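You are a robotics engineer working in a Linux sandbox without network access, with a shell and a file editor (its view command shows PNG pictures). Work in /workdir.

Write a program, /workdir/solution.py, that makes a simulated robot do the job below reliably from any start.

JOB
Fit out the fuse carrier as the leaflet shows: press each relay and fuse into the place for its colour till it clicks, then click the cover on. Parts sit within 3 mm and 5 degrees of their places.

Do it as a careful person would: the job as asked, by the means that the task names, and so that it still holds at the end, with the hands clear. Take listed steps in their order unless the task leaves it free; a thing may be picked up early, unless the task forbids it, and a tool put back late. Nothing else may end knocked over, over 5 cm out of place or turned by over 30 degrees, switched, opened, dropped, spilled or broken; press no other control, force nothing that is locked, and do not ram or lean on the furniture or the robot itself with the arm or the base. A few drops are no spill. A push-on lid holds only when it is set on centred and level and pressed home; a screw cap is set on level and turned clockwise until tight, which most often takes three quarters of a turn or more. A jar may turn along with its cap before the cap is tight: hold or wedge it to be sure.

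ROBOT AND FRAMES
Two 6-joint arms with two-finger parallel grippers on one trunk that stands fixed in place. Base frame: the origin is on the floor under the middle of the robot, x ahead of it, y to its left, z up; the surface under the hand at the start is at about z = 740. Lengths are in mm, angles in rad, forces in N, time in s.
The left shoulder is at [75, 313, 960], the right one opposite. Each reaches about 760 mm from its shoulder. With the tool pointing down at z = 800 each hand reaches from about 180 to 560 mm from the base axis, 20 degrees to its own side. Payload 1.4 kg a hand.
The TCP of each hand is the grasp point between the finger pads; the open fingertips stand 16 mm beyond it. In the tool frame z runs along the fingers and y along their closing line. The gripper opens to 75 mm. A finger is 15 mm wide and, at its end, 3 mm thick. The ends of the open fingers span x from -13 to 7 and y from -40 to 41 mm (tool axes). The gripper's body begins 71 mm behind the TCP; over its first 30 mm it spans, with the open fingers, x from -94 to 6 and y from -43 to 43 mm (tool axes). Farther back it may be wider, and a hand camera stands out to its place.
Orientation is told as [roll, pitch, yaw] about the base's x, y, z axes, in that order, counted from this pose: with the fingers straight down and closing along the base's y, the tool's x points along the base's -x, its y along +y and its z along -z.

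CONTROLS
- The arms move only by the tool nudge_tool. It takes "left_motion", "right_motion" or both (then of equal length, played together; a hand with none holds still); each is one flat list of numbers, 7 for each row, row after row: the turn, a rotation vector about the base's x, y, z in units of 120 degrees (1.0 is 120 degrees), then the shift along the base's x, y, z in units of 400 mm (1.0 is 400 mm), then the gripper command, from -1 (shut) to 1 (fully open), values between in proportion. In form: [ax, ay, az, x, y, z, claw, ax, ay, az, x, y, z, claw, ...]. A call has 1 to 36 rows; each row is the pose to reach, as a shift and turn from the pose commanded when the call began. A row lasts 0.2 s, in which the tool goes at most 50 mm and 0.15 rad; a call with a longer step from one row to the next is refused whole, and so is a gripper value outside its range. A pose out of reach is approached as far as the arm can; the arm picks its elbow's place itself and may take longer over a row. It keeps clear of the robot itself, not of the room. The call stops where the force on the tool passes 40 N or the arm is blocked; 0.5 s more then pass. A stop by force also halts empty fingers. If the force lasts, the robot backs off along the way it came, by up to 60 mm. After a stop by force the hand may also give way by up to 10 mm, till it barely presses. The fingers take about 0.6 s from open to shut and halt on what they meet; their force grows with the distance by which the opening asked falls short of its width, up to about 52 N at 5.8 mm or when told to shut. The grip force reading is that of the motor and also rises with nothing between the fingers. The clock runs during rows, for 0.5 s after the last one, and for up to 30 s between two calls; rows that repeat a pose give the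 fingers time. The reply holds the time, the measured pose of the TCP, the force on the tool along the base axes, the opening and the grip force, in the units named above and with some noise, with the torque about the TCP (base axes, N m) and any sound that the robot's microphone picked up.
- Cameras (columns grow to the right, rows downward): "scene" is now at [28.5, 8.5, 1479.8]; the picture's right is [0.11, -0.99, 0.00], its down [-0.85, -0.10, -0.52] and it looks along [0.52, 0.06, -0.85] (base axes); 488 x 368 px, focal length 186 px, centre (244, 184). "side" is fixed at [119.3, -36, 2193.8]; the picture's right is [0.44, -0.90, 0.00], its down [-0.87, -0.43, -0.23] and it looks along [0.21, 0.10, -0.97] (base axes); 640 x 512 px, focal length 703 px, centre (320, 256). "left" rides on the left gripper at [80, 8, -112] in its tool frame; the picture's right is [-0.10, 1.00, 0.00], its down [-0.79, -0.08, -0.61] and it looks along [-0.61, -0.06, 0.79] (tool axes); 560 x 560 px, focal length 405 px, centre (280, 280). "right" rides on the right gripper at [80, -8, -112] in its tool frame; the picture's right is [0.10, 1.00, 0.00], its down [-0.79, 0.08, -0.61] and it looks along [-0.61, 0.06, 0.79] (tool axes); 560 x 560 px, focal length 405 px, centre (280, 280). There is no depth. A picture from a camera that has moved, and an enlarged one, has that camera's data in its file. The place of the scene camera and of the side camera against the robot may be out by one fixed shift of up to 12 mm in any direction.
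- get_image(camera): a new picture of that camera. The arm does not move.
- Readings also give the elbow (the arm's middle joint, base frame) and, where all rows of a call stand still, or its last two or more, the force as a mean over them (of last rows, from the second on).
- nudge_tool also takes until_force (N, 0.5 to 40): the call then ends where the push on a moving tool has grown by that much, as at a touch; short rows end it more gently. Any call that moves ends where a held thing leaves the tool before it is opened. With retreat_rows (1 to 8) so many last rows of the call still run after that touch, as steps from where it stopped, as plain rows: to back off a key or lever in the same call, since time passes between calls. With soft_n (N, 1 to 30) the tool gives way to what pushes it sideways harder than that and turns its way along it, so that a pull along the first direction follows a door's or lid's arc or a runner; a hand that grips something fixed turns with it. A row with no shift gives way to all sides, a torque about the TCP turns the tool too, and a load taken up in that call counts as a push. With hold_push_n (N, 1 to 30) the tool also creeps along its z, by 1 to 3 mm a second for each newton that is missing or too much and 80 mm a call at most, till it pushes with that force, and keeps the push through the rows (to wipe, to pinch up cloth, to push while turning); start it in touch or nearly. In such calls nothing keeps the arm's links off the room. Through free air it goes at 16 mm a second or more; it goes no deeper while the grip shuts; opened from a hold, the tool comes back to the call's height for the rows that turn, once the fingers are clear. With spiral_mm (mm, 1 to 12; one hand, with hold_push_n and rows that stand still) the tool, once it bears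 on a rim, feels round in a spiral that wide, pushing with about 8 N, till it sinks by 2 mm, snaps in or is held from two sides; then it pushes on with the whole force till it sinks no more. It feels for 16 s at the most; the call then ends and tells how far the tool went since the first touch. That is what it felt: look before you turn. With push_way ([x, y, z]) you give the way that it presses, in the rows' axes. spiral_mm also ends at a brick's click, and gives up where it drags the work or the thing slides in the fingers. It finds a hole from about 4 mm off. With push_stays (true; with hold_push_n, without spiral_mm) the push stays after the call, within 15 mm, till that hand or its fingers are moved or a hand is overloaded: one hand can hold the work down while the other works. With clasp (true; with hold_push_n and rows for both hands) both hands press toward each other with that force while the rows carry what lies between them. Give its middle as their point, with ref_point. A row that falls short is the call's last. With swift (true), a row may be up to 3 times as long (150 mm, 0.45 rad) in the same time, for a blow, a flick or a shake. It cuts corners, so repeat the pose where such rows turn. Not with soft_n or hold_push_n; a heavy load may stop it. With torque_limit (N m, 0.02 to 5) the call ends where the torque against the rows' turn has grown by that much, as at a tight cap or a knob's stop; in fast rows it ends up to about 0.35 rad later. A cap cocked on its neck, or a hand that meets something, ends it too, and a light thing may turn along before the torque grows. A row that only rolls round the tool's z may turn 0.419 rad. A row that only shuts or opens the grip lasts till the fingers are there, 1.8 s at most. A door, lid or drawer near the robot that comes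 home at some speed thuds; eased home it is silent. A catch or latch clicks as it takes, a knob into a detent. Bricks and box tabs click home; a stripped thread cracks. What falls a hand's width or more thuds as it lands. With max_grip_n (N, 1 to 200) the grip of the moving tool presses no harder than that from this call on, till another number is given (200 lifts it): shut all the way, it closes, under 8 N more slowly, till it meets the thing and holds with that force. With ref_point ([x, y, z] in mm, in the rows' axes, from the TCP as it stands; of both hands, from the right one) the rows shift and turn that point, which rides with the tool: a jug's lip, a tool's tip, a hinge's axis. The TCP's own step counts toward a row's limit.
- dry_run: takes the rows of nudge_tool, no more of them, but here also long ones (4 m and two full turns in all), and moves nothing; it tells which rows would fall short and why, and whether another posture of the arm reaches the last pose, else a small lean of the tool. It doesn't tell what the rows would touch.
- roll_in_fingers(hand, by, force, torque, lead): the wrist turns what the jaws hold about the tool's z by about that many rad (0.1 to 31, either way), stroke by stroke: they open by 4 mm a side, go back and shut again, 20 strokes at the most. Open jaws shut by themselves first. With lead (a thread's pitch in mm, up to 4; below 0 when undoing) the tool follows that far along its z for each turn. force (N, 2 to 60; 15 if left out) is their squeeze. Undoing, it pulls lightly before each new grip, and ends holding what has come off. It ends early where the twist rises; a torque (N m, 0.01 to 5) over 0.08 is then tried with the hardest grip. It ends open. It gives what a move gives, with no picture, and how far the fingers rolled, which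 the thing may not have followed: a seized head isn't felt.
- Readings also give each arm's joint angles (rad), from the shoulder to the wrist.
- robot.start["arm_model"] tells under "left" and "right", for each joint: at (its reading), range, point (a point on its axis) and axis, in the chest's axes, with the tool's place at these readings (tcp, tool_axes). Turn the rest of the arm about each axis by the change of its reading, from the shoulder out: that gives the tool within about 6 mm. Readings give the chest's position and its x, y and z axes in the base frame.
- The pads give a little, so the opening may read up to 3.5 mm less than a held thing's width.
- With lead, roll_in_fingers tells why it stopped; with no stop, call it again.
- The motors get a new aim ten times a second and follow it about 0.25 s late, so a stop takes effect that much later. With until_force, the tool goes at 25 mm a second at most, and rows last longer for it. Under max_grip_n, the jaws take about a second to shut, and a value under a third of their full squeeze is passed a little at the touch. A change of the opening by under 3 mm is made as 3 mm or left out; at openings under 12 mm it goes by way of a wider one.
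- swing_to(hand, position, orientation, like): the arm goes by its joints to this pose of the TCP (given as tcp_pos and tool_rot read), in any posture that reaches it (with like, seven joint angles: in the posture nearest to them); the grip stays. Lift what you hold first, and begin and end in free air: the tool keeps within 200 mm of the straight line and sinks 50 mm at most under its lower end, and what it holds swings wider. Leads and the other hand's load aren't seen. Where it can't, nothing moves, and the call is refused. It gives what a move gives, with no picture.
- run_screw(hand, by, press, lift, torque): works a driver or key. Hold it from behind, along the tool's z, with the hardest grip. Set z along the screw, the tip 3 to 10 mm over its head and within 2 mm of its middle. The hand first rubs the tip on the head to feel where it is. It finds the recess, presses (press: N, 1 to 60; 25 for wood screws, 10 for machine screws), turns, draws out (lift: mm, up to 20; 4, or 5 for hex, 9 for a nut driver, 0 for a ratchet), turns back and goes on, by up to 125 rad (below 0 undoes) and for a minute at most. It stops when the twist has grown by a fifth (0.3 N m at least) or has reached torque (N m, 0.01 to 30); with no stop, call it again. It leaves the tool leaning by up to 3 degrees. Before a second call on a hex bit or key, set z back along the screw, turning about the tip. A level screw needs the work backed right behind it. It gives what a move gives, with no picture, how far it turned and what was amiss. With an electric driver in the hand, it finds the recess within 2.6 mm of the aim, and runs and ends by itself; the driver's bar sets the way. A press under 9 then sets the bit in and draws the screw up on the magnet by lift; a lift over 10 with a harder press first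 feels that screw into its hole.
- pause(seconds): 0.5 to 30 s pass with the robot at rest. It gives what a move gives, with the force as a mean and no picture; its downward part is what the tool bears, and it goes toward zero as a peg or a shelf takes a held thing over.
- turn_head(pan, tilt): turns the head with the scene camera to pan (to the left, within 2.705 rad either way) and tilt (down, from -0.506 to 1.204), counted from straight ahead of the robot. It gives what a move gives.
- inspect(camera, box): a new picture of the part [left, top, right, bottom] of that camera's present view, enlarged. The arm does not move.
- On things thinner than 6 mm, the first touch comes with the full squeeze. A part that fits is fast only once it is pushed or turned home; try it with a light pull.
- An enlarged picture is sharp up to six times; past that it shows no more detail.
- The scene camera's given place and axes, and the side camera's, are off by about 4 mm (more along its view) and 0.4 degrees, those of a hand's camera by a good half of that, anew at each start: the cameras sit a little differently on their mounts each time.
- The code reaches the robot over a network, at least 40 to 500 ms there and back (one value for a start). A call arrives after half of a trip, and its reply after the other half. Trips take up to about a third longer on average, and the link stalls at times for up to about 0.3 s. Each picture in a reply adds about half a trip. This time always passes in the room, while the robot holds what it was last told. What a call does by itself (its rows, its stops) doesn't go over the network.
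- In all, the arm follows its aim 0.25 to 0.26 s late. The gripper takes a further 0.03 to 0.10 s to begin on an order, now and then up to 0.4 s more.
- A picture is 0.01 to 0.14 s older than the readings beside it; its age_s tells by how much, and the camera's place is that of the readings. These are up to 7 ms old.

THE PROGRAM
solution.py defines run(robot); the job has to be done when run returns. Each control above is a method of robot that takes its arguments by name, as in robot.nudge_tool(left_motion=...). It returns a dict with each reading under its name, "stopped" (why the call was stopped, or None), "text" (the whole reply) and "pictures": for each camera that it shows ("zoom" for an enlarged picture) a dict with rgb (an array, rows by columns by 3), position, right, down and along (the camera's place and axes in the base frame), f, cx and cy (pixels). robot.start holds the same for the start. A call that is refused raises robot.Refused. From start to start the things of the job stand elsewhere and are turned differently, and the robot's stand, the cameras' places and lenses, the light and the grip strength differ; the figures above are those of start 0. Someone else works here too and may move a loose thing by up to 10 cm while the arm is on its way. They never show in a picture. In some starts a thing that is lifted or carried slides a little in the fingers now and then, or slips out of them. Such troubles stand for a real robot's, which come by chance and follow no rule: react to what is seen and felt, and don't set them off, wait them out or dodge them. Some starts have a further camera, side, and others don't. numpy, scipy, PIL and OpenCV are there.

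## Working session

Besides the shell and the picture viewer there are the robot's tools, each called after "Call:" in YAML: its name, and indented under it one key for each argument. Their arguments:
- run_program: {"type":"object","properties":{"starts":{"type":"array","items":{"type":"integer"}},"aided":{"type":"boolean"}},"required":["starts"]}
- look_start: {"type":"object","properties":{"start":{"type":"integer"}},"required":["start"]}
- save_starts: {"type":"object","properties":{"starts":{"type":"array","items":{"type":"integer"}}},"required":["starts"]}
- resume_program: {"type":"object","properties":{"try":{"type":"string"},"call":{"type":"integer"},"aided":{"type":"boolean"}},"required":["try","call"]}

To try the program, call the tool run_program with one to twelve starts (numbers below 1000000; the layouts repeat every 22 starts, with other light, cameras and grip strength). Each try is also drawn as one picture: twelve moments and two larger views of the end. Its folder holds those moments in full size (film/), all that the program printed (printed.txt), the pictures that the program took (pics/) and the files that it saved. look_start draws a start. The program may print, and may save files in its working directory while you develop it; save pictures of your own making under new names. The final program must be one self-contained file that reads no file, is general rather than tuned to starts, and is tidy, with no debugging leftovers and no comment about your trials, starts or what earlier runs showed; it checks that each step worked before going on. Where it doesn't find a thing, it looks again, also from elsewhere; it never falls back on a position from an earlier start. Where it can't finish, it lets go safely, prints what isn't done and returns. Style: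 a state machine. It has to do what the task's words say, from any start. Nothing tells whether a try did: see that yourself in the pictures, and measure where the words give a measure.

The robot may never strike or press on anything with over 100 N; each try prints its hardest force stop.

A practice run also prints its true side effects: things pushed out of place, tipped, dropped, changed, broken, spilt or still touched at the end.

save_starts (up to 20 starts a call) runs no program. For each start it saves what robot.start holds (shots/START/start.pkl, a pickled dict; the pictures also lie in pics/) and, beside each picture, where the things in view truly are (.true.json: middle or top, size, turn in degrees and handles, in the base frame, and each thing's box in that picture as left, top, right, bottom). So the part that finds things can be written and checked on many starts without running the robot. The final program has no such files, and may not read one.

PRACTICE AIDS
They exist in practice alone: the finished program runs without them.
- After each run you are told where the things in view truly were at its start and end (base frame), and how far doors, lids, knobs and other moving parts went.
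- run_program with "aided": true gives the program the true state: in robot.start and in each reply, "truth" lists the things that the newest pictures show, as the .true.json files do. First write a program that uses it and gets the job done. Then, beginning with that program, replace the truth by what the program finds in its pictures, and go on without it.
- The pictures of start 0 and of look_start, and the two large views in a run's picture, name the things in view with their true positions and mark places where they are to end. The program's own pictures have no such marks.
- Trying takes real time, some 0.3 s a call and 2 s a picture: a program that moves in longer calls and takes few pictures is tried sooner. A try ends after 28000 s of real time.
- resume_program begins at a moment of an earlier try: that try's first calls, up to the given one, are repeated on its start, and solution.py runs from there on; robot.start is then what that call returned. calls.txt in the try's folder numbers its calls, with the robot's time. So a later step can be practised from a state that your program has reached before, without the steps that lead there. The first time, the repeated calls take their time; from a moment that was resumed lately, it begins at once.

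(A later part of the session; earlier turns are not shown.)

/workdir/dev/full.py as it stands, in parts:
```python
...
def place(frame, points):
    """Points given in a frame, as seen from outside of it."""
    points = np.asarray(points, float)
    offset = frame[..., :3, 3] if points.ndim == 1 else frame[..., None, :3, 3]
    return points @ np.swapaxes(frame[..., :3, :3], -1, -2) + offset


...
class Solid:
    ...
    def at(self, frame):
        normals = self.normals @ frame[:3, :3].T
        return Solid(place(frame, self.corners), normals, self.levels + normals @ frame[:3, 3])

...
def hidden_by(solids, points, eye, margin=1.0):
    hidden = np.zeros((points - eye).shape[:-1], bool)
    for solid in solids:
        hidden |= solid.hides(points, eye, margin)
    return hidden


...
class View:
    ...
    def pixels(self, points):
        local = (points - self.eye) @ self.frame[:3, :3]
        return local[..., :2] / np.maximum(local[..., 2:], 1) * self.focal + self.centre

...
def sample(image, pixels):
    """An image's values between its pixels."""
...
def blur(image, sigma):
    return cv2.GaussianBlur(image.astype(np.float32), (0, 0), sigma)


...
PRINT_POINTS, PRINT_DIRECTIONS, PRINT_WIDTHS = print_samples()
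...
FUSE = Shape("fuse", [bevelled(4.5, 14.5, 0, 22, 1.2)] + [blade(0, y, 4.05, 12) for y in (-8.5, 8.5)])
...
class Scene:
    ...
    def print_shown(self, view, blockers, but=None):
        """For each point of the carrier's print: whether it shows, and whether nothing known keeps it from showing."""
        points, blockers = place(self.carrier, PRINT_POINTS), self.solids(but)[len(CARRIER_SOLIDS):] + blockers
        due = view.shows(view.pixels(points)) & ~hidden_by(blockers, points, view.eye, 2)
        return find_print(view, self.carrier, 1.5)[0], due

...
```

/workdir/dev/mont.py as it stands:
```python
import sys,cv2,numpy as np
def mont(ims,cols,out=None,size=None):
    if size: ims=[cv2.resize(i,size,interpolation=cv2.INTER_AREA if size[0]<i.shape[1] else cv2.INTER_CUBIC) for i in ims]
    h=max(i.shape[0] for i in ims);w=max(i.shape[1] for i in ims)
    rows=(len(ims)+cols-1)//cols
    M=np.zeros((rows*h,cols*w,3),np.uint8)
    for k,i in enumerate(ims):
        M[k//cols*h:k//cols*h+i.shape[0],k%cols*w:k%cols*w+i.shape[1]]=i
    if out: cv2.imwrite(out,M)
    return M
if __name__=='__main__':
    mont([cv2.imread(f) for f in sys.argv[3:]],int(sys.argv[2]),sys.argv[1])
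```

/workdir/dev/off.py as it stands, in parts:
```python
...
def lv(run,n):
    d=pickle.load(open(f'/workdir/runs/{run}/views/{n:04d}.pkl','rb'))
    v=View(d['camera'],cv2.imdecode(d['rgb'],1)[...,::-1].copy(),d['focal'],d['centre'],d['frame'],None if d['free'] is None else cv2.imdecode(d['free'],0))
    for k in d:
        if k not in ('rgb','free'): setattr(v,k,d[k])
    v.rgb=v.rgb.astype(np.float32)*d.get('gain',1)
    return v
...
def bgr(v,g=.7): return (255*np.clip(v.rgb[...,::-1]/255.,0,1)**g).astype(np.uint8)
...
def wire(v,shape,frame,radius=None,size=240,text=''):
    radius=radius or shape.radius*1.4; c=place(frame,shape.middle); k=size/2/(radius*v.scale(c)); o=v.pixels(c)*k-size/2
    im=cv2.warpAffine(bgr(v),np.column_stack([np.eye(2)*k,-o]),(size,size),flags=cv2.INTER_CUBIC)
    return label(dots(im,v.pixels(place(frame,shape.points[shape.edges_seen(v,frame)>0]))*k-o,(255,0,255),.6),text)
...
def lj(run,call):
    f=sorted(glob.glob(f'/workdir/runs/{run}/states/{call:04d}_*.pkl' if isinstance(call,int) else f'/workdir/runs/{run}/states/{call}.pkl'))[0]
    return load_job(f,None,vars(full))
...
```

```bash
cd /workdir && awk '{c=substr($1,2)+0} c>=960 && c<=1056' runs/043_start242/log.txt | grep -E "STATE|SETBACK|sits|yellow|examined|seen|lifted|TEXT" | grep -v -E "RECOVER|CHOOSE" | cut -c1-130 | head -50; grep "sits F2" runs/043_start242/log.txt | cut -c1-100 | head -2
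```

```text
c960 v205 1182s STATE PRESS F8 t=1422
c961 v205 1186s   TEXT heard: snap
c963 v205 1188s STATE CHECK F8 t=1431
c965 v207 1189s   sits F8 True 0.83 0.87 0.87 [-0.19 0.18 0.17 -0.09 -0.3 0.07]
c965 v207 1190s STATE REVIEW F8 t=1431
c968 v208 1192s   sits K1 True 0.62 0.89 1.00 [ 0. -0.01 -0.01 1.4 0.77 -0.84]
c969 v209 1193s   sits K2 True 0.69 0.93 1.00 [-0. 0.01 -0.21 -0.34 -0.41 0.16]
c970 v210 1193s   sits K3 True 0.86 0.85 1.00 [-0. 0.01 -0.34 -1.23 -0.16 -0.26]
c971 v211 1194s   sits K4 True 0.80 0.86 1.00 [-0. 0.03 -0.23 -0.02 -0.32 -0.01]
c972 v212 1194s   sits F1 True 0.64 0.60 1.00 [-0.01 0.01 -0. 0.78 -1.44 0.13]
c973 v213 1195s   sits F2 True 0.76 0.22 1.00 [-0.01 0.01 0.62 0.49 -1.37 -0.47]
c973 v213 1195s STATE CHECK F2 t=1437
c974 v214 1195s   sits F2 True 0.77 0.22 1.00 [-0.01 0.01 0.61 0.47 -1.39 -0.45]
c987 v216 1202s   no fuse yellow [422.76 201.97 803.2 ] -15.60 0.73 0.30 1.00
c987 v216 1203s STATE SEARCH F2 t=1437
c990 v217 1209s   found fuse yellow [435.59 207.67 804.57] 35.03 0.67 0.87 1.00
c990 v217 1209s STATE APPROACH F2 t=1449
c990 v217 1209s   reach left yellow [435.59 207.67 804.57] 21.00 [-37.5]
c993 v218 1214s   examined 39.55 0.77 0.87 1.00
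c993 v218 1214s   seen 0.77 0.87 1.00 [-20.05 -4.61 -3.75 12.84 -44.63 -2.74] 39.19
c993 v218 1214s   reach left yellow [424.53 205.53 803.2 ] 21.00 [-7.5]
c996 v219 1217s   examined 36.11 0.66 0.89 1.00
c996 v219 1217s   seen 0.66 0.89 1.00 [-10.88 -3.67 -15.42 19. -70.61 0.13] 38.67
c996 v219 1217s   reach left yellow [425.39 205.03 798.4 ] 21.00 [15.]
c999 v220 1221s   examined 74.49 0.00 0.98 0.00
c1000 v221 1222s SETBACK the thing isn't where it was
c1017 v223 1232s   no fuse yellow [422.76 201.97 803.2 ] -13.96 0.75 0.33 1.00
c1017 v223 1233s STATE SEARCH F2 t=1473
c1020 v224 1238s   found fuse yellow [435.11 202.36 803.2 ] 51.94 0.75 0.83 1.00
c1020 v224 1238s STATE APPROACH F2 t=1482
c1020 v224 1238s   reach left yellow [435.11 202.36 803.2 ] 21.00 [-0.]
c1023 v225 1242s   examined 39.52 0.74 0.91 1.00
c1023 v225 1242s   seen 0.74 0.91 1.00 [-20.89 -0.61 -13.58 17.85 -68.86 0.16] 37.89
c1023 v225 1243s   reach left yellow [426.92 205.05 798.96] 21.00 [75.]
c1026 v226 1244s   examined 39.41 0.76 0.92 1.00
c1026 v226 1244s   seen 0.76 0.92 1.00 [-1.42 0.23 -1.89 -0.57 -0.52 -0.27] 38.18
c1026 v226 1244s STATE GRASP F2 t=1491
c1030 v226 1249s   TEXT heard: pop
c1030 v226 1249s   lifted 0.00 [ 3.62 -0.06 37.64] [ 1. -1.6 -0.4]
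c1030 v226 1249s STATE DECIDE F2 t=1498
c1031 v227 1250s STATE PUT_DOWN F2 t=1498
c1037 v227 1259s STATE CHECK F2 t=1510
c1040 v228 1261s   sits F2 False 0.47 0.01 1.00 [ 0.01 -0.02 -1.74 0.6 1.05 -0.46]
c1053 v230 1266s gone fuse yellow [340. -10. 754.7] 0.13 0.01 1.00
c1053 v230 1267s   found fuse yellow [345.24 -39.95 744.7 ] 76.40 0.72 0.98 1.00
c1053 v230 1268s STATE CHECK K1 t=1515
c1054 v231 1269s   sits K1 True 0.63 0.89 1.00 [ 0.01 -0.02 0.37 1.73 0.31 -1.16]
c1054 v231 1269s STATE PRESS_AGAIN K1 t=1515
c573 v129 712s   sits F2 True 0.88 0.92 1.00 [-0.14 0.03 0.3 0.04 0.03 -0.1 ]
c973 v213 1195s   sits F2 True 0.76 0.22 1.00 [-0.01 0.01 0.62 0.49 -1.37 -0.47]
```

```bash
cd /workdir/dev && cat > y8.py <<'E'
from off import *
import os
run='043_start242'; job=lj(run,'0973_CHECK'); sc=job.scene; v=lv(run,213); s=sc.sockets[5]; f=sc.carrier@s.seat
a=wire(v,FUSE,f,30,260)
for p in ([0,10,22],[0,-10,22],[0,-14.5,12],[4.5,0,10]):
    c=sample(blur(v.rgb,1),v.pixels(place(f,np.array([p],float)))); print(p,c,cv2.cvtColor(np.float32(c[None]/180),cv2.COLOR_RGB2HSV))
shown,due=sc.print_shown(v,[],s); behind=hidden_by([FUSE.body.at(f)],place(sc.carrier,PRINT_POINTS),v.eye,-2); print((due&behind).sum(),(due&behind&shown).sum())
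ims=[a]
for n in (1,2):
    L=[l.split() for l in open('/workdir/runs/043_start110/log.txt') if 'STATE SEARCH cover' in l]
v=lv('043_start110',int(L[0][1][1:])); ims.append(cv2.resize(bgr(v,1),None,fx=.55,fy=.55,interpolation=cv2.INTER_AREA))
h=ims[1].shape[0]; cv2.imwrite('/tmp/a.png',np.hstack([cv2.resize(a,(h,h)),ims[1]]))
# head-camera fills at review over all logged runs
import collections; F=collections.defaultdict(list)
for d in glob.glob('/workdir/runs/0[34]*/log.txt'):
    on=False
    for l in open(d):
        w=l.split()
        if 'STATE' in l: on='REVIEW' in l
        elif on and len(w)>8 and w[3]=='sits': F[w[4]].append((float(w[7]),float(w[6])))
for k in F: print(k,len(F[k]),sorted(F[k])[:3],min(x[1] for x in F[k]))
E
python y8.py; awk '{c=substr($1,2)+0} c>=1000 && c<=1180' ../runs/043_start110/log.txt | grep -E "SETBACK|cover dark|laid|landed|borne|head sees|push|no click" | cut -c1-130 | head -40
```

```text
[0, 10, 22] [[228.3  182.98  24.25]] [[[46.67  0.89  1.27]]]
[0, -10, 22] [[230.51 184.9   18.04]] [[[47.12  0.92  1.28]]]
[0, -14.5, 12] [[127.86  98.88  13.04]] [[[44.86  0.9   0.71]]]
[4.5, 0, 10] [[129.68 104.48  50.95]] [[[40.79  0.61  0.72]]]
9 7
K1 28 [(0.72, 0.42), (0.83, 0.66), (0.84, 0.75)] 0.42
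K2 28 [(0.44, 0.75), (0.77, 0.76), (0.83, 0.75)] 0.64
K3 28 [(0.77, 0.69), (0.77, 0.74), (0.77, 0.75)] 0.68
K4 27 [(0.79, 0.76), (0.85, 0.77), (0.86, 0.75)] 0.7
F1 27 [(0.5, 0.54), (0.5, 0.59), (0.56, 0.6)] 0.5
F2 27 [(0.22, 0.76), (0.33, 0.76), (0.44, 0.64)] 0.61
F3 26 [(0.6, 0.61), (0.7, 0.61), (0.73, 0.58)] 0.48
F4 26 [(0.44, 0.63), (0.5, 0.68), (0.6, 0.64)] 0.52
F5 26 [(0.56, 0.62), (0.74, 0.57), (0.74, 0.58)] 0.53
F6 26 [(0.5, 0.66), (0.6, 0.65), (0.76, 0.6)] 0.51
F7 26 [(0.44, 0.62), (0.64, 0.72), (0.73, 0.7)] 0.56
F8 26 [(0.55, 0.66), (0.67, 0.63), (0.67, 0.7)] 0.59
c1011 v220 1288s SETBACK stopped in row 5 (right hand): the held thing left the tool; the commanded pose is now the measured one
c1027 v222 1295s   found cover dark [ 700.7 -201.9 795.99] 210.75 0.71 0.65 1.00
c1044 v228 1321s   head sees cover 0.61 0.70 [-0.66 -5.98 1.69 -0.33 -1.01 -0.38] [ 6.12 -1.98 20.25 -0.01 -0.02 3.13]
c1048 v228 1326s   landed -3.74 [ 0.64 -0.33 11.74] [ 0.1 0. -0.2]
c1052 v231 1331s   head sees cover 0.71 0.70 [ 1.07 -0.25 -1.31 0.58 -0.17 0.07] [ 1.88 -1.17 6.21 -0.01 -0.01 -3.14]
c1056 v231 1336s   landed -0.62 [0.93 0.56 8.62] [ 0. -1.3 -2.7]
c1057 v231 1338s   borne -0.05 [1.43 2.85 8.05] [-2.7 -2.1 -0.3]
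c1061 v234 1342s   head sees cover 0.63 0.69 [ 1.25 -1.98 -2.64 0.87 0.21 0.33] [ 3.13 -1.41 5.75 -0.02 -0.03 -3.14]
c1065 v234 1348s   landed 0.61 [1.58 1.7 7.39] [-2.3 -0.2 -1.1]
c1066 v234 1351s   borne 2.02 [1.64 2.76 5.98] [-2.6 -2.7 -1.1]
c1070 v237 1355s   head sees cover 0.64 0.67 [ 3.41 -1.73 -3.1 -0.93 -0.34 0.23] [-0.01 0.66 9.39 0.03 -0.01 -3.14]
c1073 v237 1360s   landed 0.61 [-0.49 0.19 7.39] [ 0.7 2.1 -2.4]
c1074 v237 1362s   borne 3.40 [0.72 3. 4.6 ] [ 2.1 2.8 -0.9]
c1075 v237 1367s   push 22.00 0 [-0.64 2.36 1.77 0.86 -0.18 0.51] [-3.5 -1.4 -0.7]
c1076 v237 1372s   push 32.00 0 [-0.07 2.28 2.02 0.97 -0.16 0.45] [0. 1.4 0.1]
c1077 v237 1378s   push 42.00 0 [0.45 2.03 1.29 0.42 0.07 0.52] [-2.4 0.6 0.8]
c1080 v240 1381s   head sees cover 0.73 0.65 [-0.12 -3.33 -0.7 0.79 -0.8 -0.48] [ 0.19 0.08 -4.55 0.03 -0.02 3.14]
c1080 v240 1381s   no click 1.14
c1080 v240 1381s SETBACK the part has caught beside its place
c1086 v241 1394s   laid [ 4.97 12.52 9.64 3.09 -0.89 0.42] [318. 12. 740.39]
c1104 v244 1404s gone cover dark [318. 12. 795.99] 0.28 0.48 1.00
c1104 v244 1404s   no cover dark [463.98 142.75 795.77] 27.43 0.62 0.45 0.48
c1104 v244 1404s   no cover dark [ 144.22 -378.26 795.99] -16.08 0.50 0.45 0.18
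c1104 v244 1405s   no cover dark [ 107.17 -459.24 795.99] -20.96 0.01 0.45 0.09
c1104 v244 1405s   no cover dark [479. 9.86 795.99] -101.35 0.30 0.04 0.83
c1110 v246 1439s   no cover dark [296.12 14.64 795.99] 63.61 0.60 0.45 0.20
c1110 v246 1439s   no cover dark [296.42 14.62 795.99] 70.58 0.59 0.45 0.20
c1110 v246 1439s   no cover dark [288.61 146.44 795.99] 52.37 0.70 0.21 0.22
c1153 v257 1494s   no cover dark [221.89 -43.75 795.99] 2.47 0.04 0.45 0.11
c1177 v263 1520s SETBACK no dark cover is to be seen
```

View /tmp/a.png

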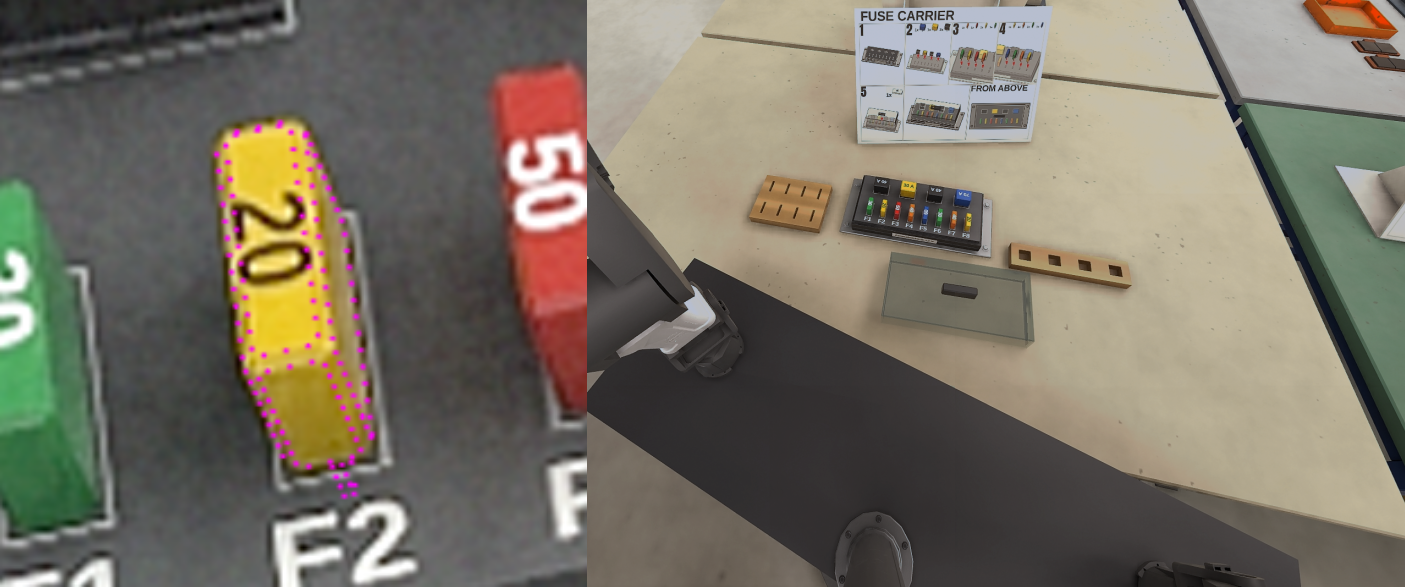

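```bash
cd /workdir && cat src/j_scene.py
```

```text
# ---------------------------------------------------------------- the scene

TABLE_HEIGHT = 740.0   # roughly; the carrier gives the exact height
COVER_SEAT = -8.0
CARRIER_SOLIDS = [Solid.around(np.vstack([corners((-124.7, 124.7), (-57.2, 57.2), 0),
                                          corners((-130, 130), (-63, 63), (-9, -CARRIER_HEIGHT))])),
                  Solid.block(153.5, 70, -CARRIER_HEIGHT, 4 - CARRIER_HEIGHT)]
BOLTS = [Solid.block(6, 6, 4, 10).at(shift(spot)) for spot in corners((-143, 143), (-52, 52), -CARRIER_HEIGHT)]
TRUNK = [Solid.around(corners((-150, 150), (-400, 400), (860, 902))),
         Solid.around(corners((-90, 90), (-90, 90), (900, 1600)))]
NEAR_TRUNK = [solid.grown(22) for solid in TRUNK]
WORK_AREA = corners((150, 900), (-760, 760), TABLE_HEIGHT)


@dataclass(eq=False)
class Thing:
    shape: Shape
    colour: str
    frame: np.ndarray
    support: float = 1.0
    setbacks: int = 0

    @property
    def middle(self):
        return place(self.frame, self.shape.middle)

    def solids(self):
        return [LEAFLET_STAND.at(self.frame)] if self.shape is LEAFLET else self.shape.solids(self.frame)

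    def top_spots(self):
        """Where a fingertip can bear on it from above, first over its middle."""
        column = self.middle + np.outer(np.arange(0, 25, 0.25), EZ)
        spots = column[self.solids()[0].distance(column) < 0.01][-1:]
        if self.shape is COVER:
            spots = np.vstack([spots, place(self.frame, corners((-100, 100), 0, COVER.low[2]))])
        return spots


@dataclass(eq=False)
class Socket:
    """A place on the carrier, with the part that the leaflet asks for and its step there."""
    name: str
    shape: Shape
    colour: str
    seat: np.ndarray
    step: int
    filled: bool = False    # a part stands in it
    clicked: bool = False
    home: bool = False      # and that part has been seen to sit right
    doubted: bool = False   # it may have come unlatched since
    looks: int = 0
    landings: int = 0
    presses: int = 0
    dead_ends: list = field(default_factory=list)   # the arms and grips with which its part had to be laid down

    def depth(self, frame):
        """How far all of the part's blades, or its whole rim, are in at a pose in the carrier's frame."""
        points = self.shape.corners
        return -place(frame, points[points[:, 2] < points[:, 2].min() + 0.1])[:, 2].max()

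    def holds(self, frame):
        """Whether a pose in the carrier's frame is that of a part that is home."""
        miss = offset_between(self.seat, frame)
        return self.depth(frame) > self.depth(self.seat) - 2 and length(miss[:2]) < 2 and length(miss[3:]) < 4 * DEG


class Scene:
    """Where everything is, as last seen."""

    def __init__(self, carrier):
        self.carrier = carrier
        self.things = []     # all that lies loose
        self.sockets = []
        self.dismissed = []  # patches of colour that turned out to be no part
        self.refuted = []    # things that a close look didn't bear out
        self.overview = None

    @property
    def table(self):
        return self.carrier[2, 3] - CARRIER_HEIGHT

    def all_of(self, shape, colour=None):
        return [thing for thing in self.things if thing.shape is shape and colour in (None, thing.colour)]

    def due(self, socket):
        return all(other.home for other in self.sockets if other.step < socket.step)

    def wants(self, shape, colour):
        return any((s.shape, s.colour, s.filled) == (shape, colour, False) for s in self.sockets)

    def seated(self, colour=None):
        return [s.shape.body.at(self.carrier @ s.seat) for s in self.sockets if s.filled and colour in (None, s.colour)]

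    def carrier_moved(self, carrier):
        """Calibration has found the carrier's true pose; all that was seen beside it goes along."""
        for thing in self.things:
            thing.frame = carrier @ inverse(self.carrier) @ thing.frame
        self.carrier = carrier

    def forget(self, thing):
        self.things.remove(thing)
        self.refuted.append(thing)
        self.dismissed.clear()

    def solids(self, but=None):
        """All that stands on the table, but for one thing or the part in one socket."""
        out = [solid.at(self.carrier) for solid in CARRIER_SOLIDS + BOLTS]
        for socket in self.sockets:
            if socket.filled and socket is not but:
                out += socket.shape.solids(self.carrier @ socket.seat)[:2]
        for thing in self.things:
            if thing is not but:
                out += thing.solids()
        return out

    def obstacles(self, but=None):
        return self.solids(but) + NEAR_TRUNK + [Solid.block(3000, 3000, self.table - 300, self.table)]

    def tops(self):
        """The bodies on whose flat tops a part can come to lie."""
        return ([solid.at(self.carrier) for solid in CARRIER_SOLIDS]
                + [thing.solids()[-1] for thing in self.things if thing.shape in RACKS + [COVER]])

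    def level_under(self, point):
        levels = [top.corners[:, 2].max() for top in self.tops()]
        return max([self.table] + [level for level, top in zip(levels, self.tops())
                                   if top.distance(np.r_[point[:2], level - 1]) < 0])

    def by_carrier(self, thing):
        """Whether a relay or fuse lies on the carrier or close behind it."""
        spots = vectors(thing.middle[0] - np.array([0, 55]), thing.middle[1], self.table + 20)
        return thing.shape in RESTS and self.tops()[0].distance(spots).min() < 0

    def at_hand(self, point):
        """Whether a point lies in the work area, and near enough to the carrier to belong to this job."""
        inside = abs(point - WORK_AREA.mean(0)) < np.ptp(WORK_AREA, axis=0) / 2 + 60 * EX
        return inside[:2].all() and abs(place(inverse(self.carrier), point)[0]) < 620

    def bare(self, points, view=None):
        """Whether a view, or else the head's last one, shows bare table under each point."""
        view = view or self.overview
        pixels = view.pixels(points * (1, 1, 0) + EZ * self.table)
        colours = sample(view.rgb, pixels[..., None, :] + corners((-2, 0, 2), (-2, 0, 2), 0)[:, :2]).mean(-2)
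        return view.shows(pixels) & (likeness(colours.reshape(1, -1, 3), "table").reshape(points.shape[:-1]) > 0.5)

    def on_table(self, view, spot, blockers):
        """Whether a spot is mostly surrounded by table and by the things known to be on it."""
        ring = spot + place(turn(2, np.arange(16) * np.pi / 8), 48 * EX)
        ring = ring[view.shows(view.pixels(ring)) & ~hidden_by(blockers, ring, view.eye, 0)]
        return len(ring) > 4 and (self.bare(ring, view) | hidden_by(self.solids(), ring, view.eye, 5)).mean() > 0.55

    def settled(self, shape, frame, view):
        """A seen pose made level if it nearly is, and put onto what bears it; from afar, along the line of sight."""
        middle = place(frame, shape.middle)
        up = frame[:3, :3] @ np.round(frame[2, :3])
        if up[2] > np.cos(4 * DEG) * length(up):
            frame = shift(middle) @ from_twist(np.r_[0, 0, 0, np.cross(up, EZ)]) @ shift(-middle) @ frame
        levels = [self.table, self.level_under(middle) if shape in RESTS else self.table]
        rise = min((level - place(frame, shape.corners)[:, 2].min() for level in levels), key=abs)
        way = view.eye - middle if view.camera == "scene" else EZ
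        return shift(way * np.clip(rise, -5, 5) / way[2]) @ frame

    def without_seated(self, view, colour):
        """A view with the seated parts of a colour blanked out, so that they aren't taken for loose ones."""
        bodies = self.seated(colour)
        if colour not in HUES or not bodies:
            return view
        coloured = (likeness(blur(view.rgb, 1), colour) > 0.3) * view.outline([body.grown(12) for body in bodies])
        labels = cv2.connectedComponents(coloured)[1]
        blank = coloured * np.isin(labels, labels[view.outline(bodies) > 0])
        return replace(view, free=1 - cv2.dilate(blank, np.ones((5, 5))))

    def print_shown(self, view, blockers, but=None):
        """For each point of the carrier's print: whether it shows, and whether nothing known keeps it from showing."""
        points, blockers = place(self.carrier, PRINT_POINTS), self.solids(but)[len(CARRIER_SOLIDS):] + blockers
        due = view.shows(view.pixels(points)) & ~hidden_by(blockers, points, view.eye, 2)
        return find_print(view, self.carrier, 1.5)[0], due

    def vetted(self, view, shape, colour, fit, blockers, but):
        """A part on the carrier hides the print. That alone tells a black one from the carrier."""
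        behind = hidden_by([shape.body.at(fit.frame)], place(self.carrier, PRINT_POINTS), view.eye, -2)
        if shape not in RESTS or not behind.any():
            return fit
        shown, due = self.print_shown(view, blockers, but)
        if (due & behind).sum() < 5:
            return fit
        hides = 1 - shown[due & behind].mean()
        if colour == "black":
            fit = replace(fit, score=fit.score + 20 * hides, fill=1.0)
        return replace(fit, score=fit.score - 60 * (hides < 0.5), fill=min(hides, fit.fill))

    def maskers(self, colour, level, but):
        """The bodies that may hide a thing on this level or, if it has no bright colour, be taken for it."""
        return [solid for solid in self.solids(but) if colour not in HUES or solid.corners[:, 2].max() > level + 3]

    def identify(self, view, pixel, shapes, colour, blockers, but=None):
        """Which of these shapes fits best at a pixel, and its fit."""
        fits = {}
        for shape in shapes:
            levels, leaning = {self.table}, False
            spot = view.on_level(pixel, self.table + shape.middle[2])
            if shape in RESTS:
                levels = {top.corners[:, 2].max() for top in self.tops()} | levels
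                levels = [z for z in levels if self.level_under(view.on_level(pixel, z + 8)) == z] or [self.table]
                spot = view.on_level(pixel, min(levels) + 8)
                leaning = clearance(self.solids(but), spot - 4 * EZ) < shape.radius
            for level in levels:
                patch = Patch(view, spot, 1.3 * shape.radius + 16, colour, self.maskers(colour, level, but) + blockers)
                fit = patch.search(shape, lying_poses(shape, view, pixel, level, leaning), self.looseness(shape))
                if shape not in RESTS:
                    fit = patch.refine(shape, fit.frame, self.looseness(shape), 0.08 * shape.radius)
                fit = self.vetted(view, shape, colour, fit, blockers, but)
                fits[fit.score - 0.3 * level] = shape, fit   # things lie behind others more often than on them
        return fits[max(fits)]

    @staticmethod
    def looseness(shape):
        tilt = 0.06 if shape in RESTS else 0.003
        return spread_of((0.2 * shape.radius, 0.2 * shape.radius, 1.5), (tilt, tilt, 0.3))

    def refit(self, view, thing, blockers):
        """Look for a known thing near where it was."""
        shape = thing.shape
        others = self.maskers(thing.colour, place(thing.frame, shape.corners)[:, 2].min(), thing)
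        patch = Patch(view, thing.middle, 1.3 * shape.radius + 16, thing.colour, others + blockers)
        fit = patch.refine(shape, thing.frame, self.looseness(shape), 3 + 0.02 * shape.radius)
        return self.vetted(view, shape, thing.colour, fit, blockers, thing)

    def update(self, view, blockers):
        """Follow the known things in a wide view, drop those that have gone, and find the others."""
        for thing in list(self.things):
            if view.shows(view.pixels(thing.middle)):
                fit = self.refit(view, thing, blockers)
                if fit.shown > 0.35 and (fit.support < 0.3 or fit.fill < 0.35):
                    trace("gone", thing.shape.name, thing.colour, thing.middle, fit.support, fit.fill, fit.shown)
                    self.things.remove(thing)
                    self.dismissed.clear()
                elif fit.shown > 0.7 and length(place(fit.frame, thing.shape.middle) - thing.middle) > 4:
                    thing.frame = self.settled(thing.shape, fit.frame, view)
        self.discover(view, blockers)

    def rediscover(self, view, colour, blockers):
        """Make out anew the loose parts of one colour in a hand's view, and any others that aren't known."""
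        self.things = [t for t in self.things if t.colour != colour or not view.shows(view.pixels(t.middle))
                       or hidden_by(blockers + self.solids(t), t.middle, view.eye, 0)]
        self.dismissed.clear()
        self.discover(view, blockers)

    def examine(self, view, thing, blockers):
        """The fit of a known thing in a close view, however it lies there now; None if it has gone."""
        view = self.without_seated(view, thing.colour)
        fit = self.refit(view, thing, blockers)
        shown = fit.shown
        if fit.support < 0.7 or shown < 0.7:
            _, other = self.identify(view, view.pixels(thing.middle), [thing.shape], thing.colour, blockers, thing)
            fit = other if other.score > fit.score + 3 and (other.fill > 0.5 or other.score > 20) else fit
        trace("  examined", fit.score, fit.support, fit.fill, fit.shown)
        if fit.support > 0.4 and fit.support + fit.fill > 0.75 and fit.shown > 0.2:
            return fit
        if shown < 0.35:
            raise Setback("the thing is hidden from here")
        return None

    def discover(self, view, blockers):
        """Find the things in a view that aren't known yet."""
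        smooth = blur(view.rgb, 1)
        for shape, colour, least, most in ((LEAFLET, "paper", 2e4, 9e5), (RACKS[0], "wood", 3e3, 4e4),
                                           (RACKS[1], "wood", 2e3, 4e4), (COVER, "dark", 400, 3000)):
            if not self.all_of(shape):
                for pixel in self.unexplained(view, smooth, colour, least, most, blockers)[:8]:
                    if self.adopt(view, pixel, [shape], colour, blockers):
                        break
        for colour in BRIGHT_COLOURS:
            rest = self.without_seated(view, colour)
            shapes = [shape for shape in RESTS if self.wants(shape, colour)] or list(RESTS)
            for pixel in self.unexplained(rest, smooth, colour, 60, 3500, blockers):
                self.adopt(rest, pixel, shapes, colour, blockers)
        for pixel in self.unexplained(view, smooth, "dark", 150, 3500, blockers) + self.print_gap(view, blockers):
            self.adopt(view, pixel, [RELAY], "black", blockers)

    def print_gap(self, view, blockers):
        """The pixel, if there is one, where something unknown hides the carrier's print from the head's camera."""
        spots = corners(np.arange(-120, 121, 4), np.arange(-56, 65, 4), 0)
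        shown, due = self.print_shown(view, blockers)
        missing = (cdist(spots, PRINT_POINTS) < 16) @ (due * np.where(shown, -0.5, 1))
        if view.camera != "scene" or missing.max() < 4:
            return []
        return [view.pixels(place(self.carrier, spots[missing.argmax()]))]

    def unexplained(self, view, smooth, colour, least, most, blockers):
        """Pixels in the work area with a patch of a colour that no known thing accounts for."""
        if colour in BRIGHT_COLOURS:
            known = self.seated(colour) + [t.solids()[0] for t in self.things
                                           if t.colour == colour or t.shape is LEAFLET]
        else:
            known = self.solids()
        mask = (likeness(smooth, colour) > 0.5) & (view.outline([s.grown(2) for s in known] + blockers) == 0)
        mask &= view.free is None or view.free > 0
        side = max(2, round({"paper": 6, "dark": 5}.get(colour, 2) * view.scale(self.carrier[:3, 3])))
        mask = cv2.morphologyEx(mask.astype(np.uint8), cv2.MORPH_OPEN, np.ones((min(side, 15),) * 2))
        if colour == "paper":
            mask = cv2.morphologyEx(mask, cv2.MORPH_CLOSE, np.ones((min(3 * side, 45),) * 2))
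        level = self.table + (LEAFLET.middle[2] if colour == "paper" else 10)
        return [pixel for pixel in blobs(view, mask, least, most, EZ * level)
                if self.at_hand(view.on_level(pixel, level))]

    def adopt(self, view, pixel, shapes, colour, blockers):
        """Take what lies at a pixel into the scene if it has one of these shapes."""
        ray = view.on_level(pixel, self.table)
        if any(kind == (shapes, colour) and length(ray - spot) < 5 for kind, spot in self.dismissed):
            return False
        if shapes[0] in RESTS and not self.on_table(view, view.on_level(pixel, self.table + 8), blockers):
            return False
        shape, fit = self.identify(view, pixel, shapes, colour, blockers)
        thing = Thing(shape, colour, self.settled(shape, fit.frame, view), fit.support)
        ruled_out = [t.solids()[0] for t in self.refuted
                     if view.camera == "scene" and (t.shape, t.colour) == (shape, colour)]
        mistaken = next((t for t in self.things if t.colour == colour and t.shape in RESTS and view.camera != "scene"
                         and length(t.middle - thing.middle) < 30), None)
        good = (fit.support > 0.48 and fit.fill > (0.2 if fit.score > 150 else 0.5) and fit.shown > 0.2
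                and fit.score > 30 * fit.shown and clearance(self.solids(mistaken) + ruled_out, thing.middle) > -2.5
                and not hidden_by(blockers, thing.middle, view.eye, 0))
        trace("  found" if good else "  no", shape.name, colour, thing.middle, fit.score, fit.support, fit.fill, fit.shown)
        if good:
            self.things = [t for t in self.things if t is not mistaken] + [thing]
        else:
            self.dismissed.append(((shapes, colour), ray))
        return good
```

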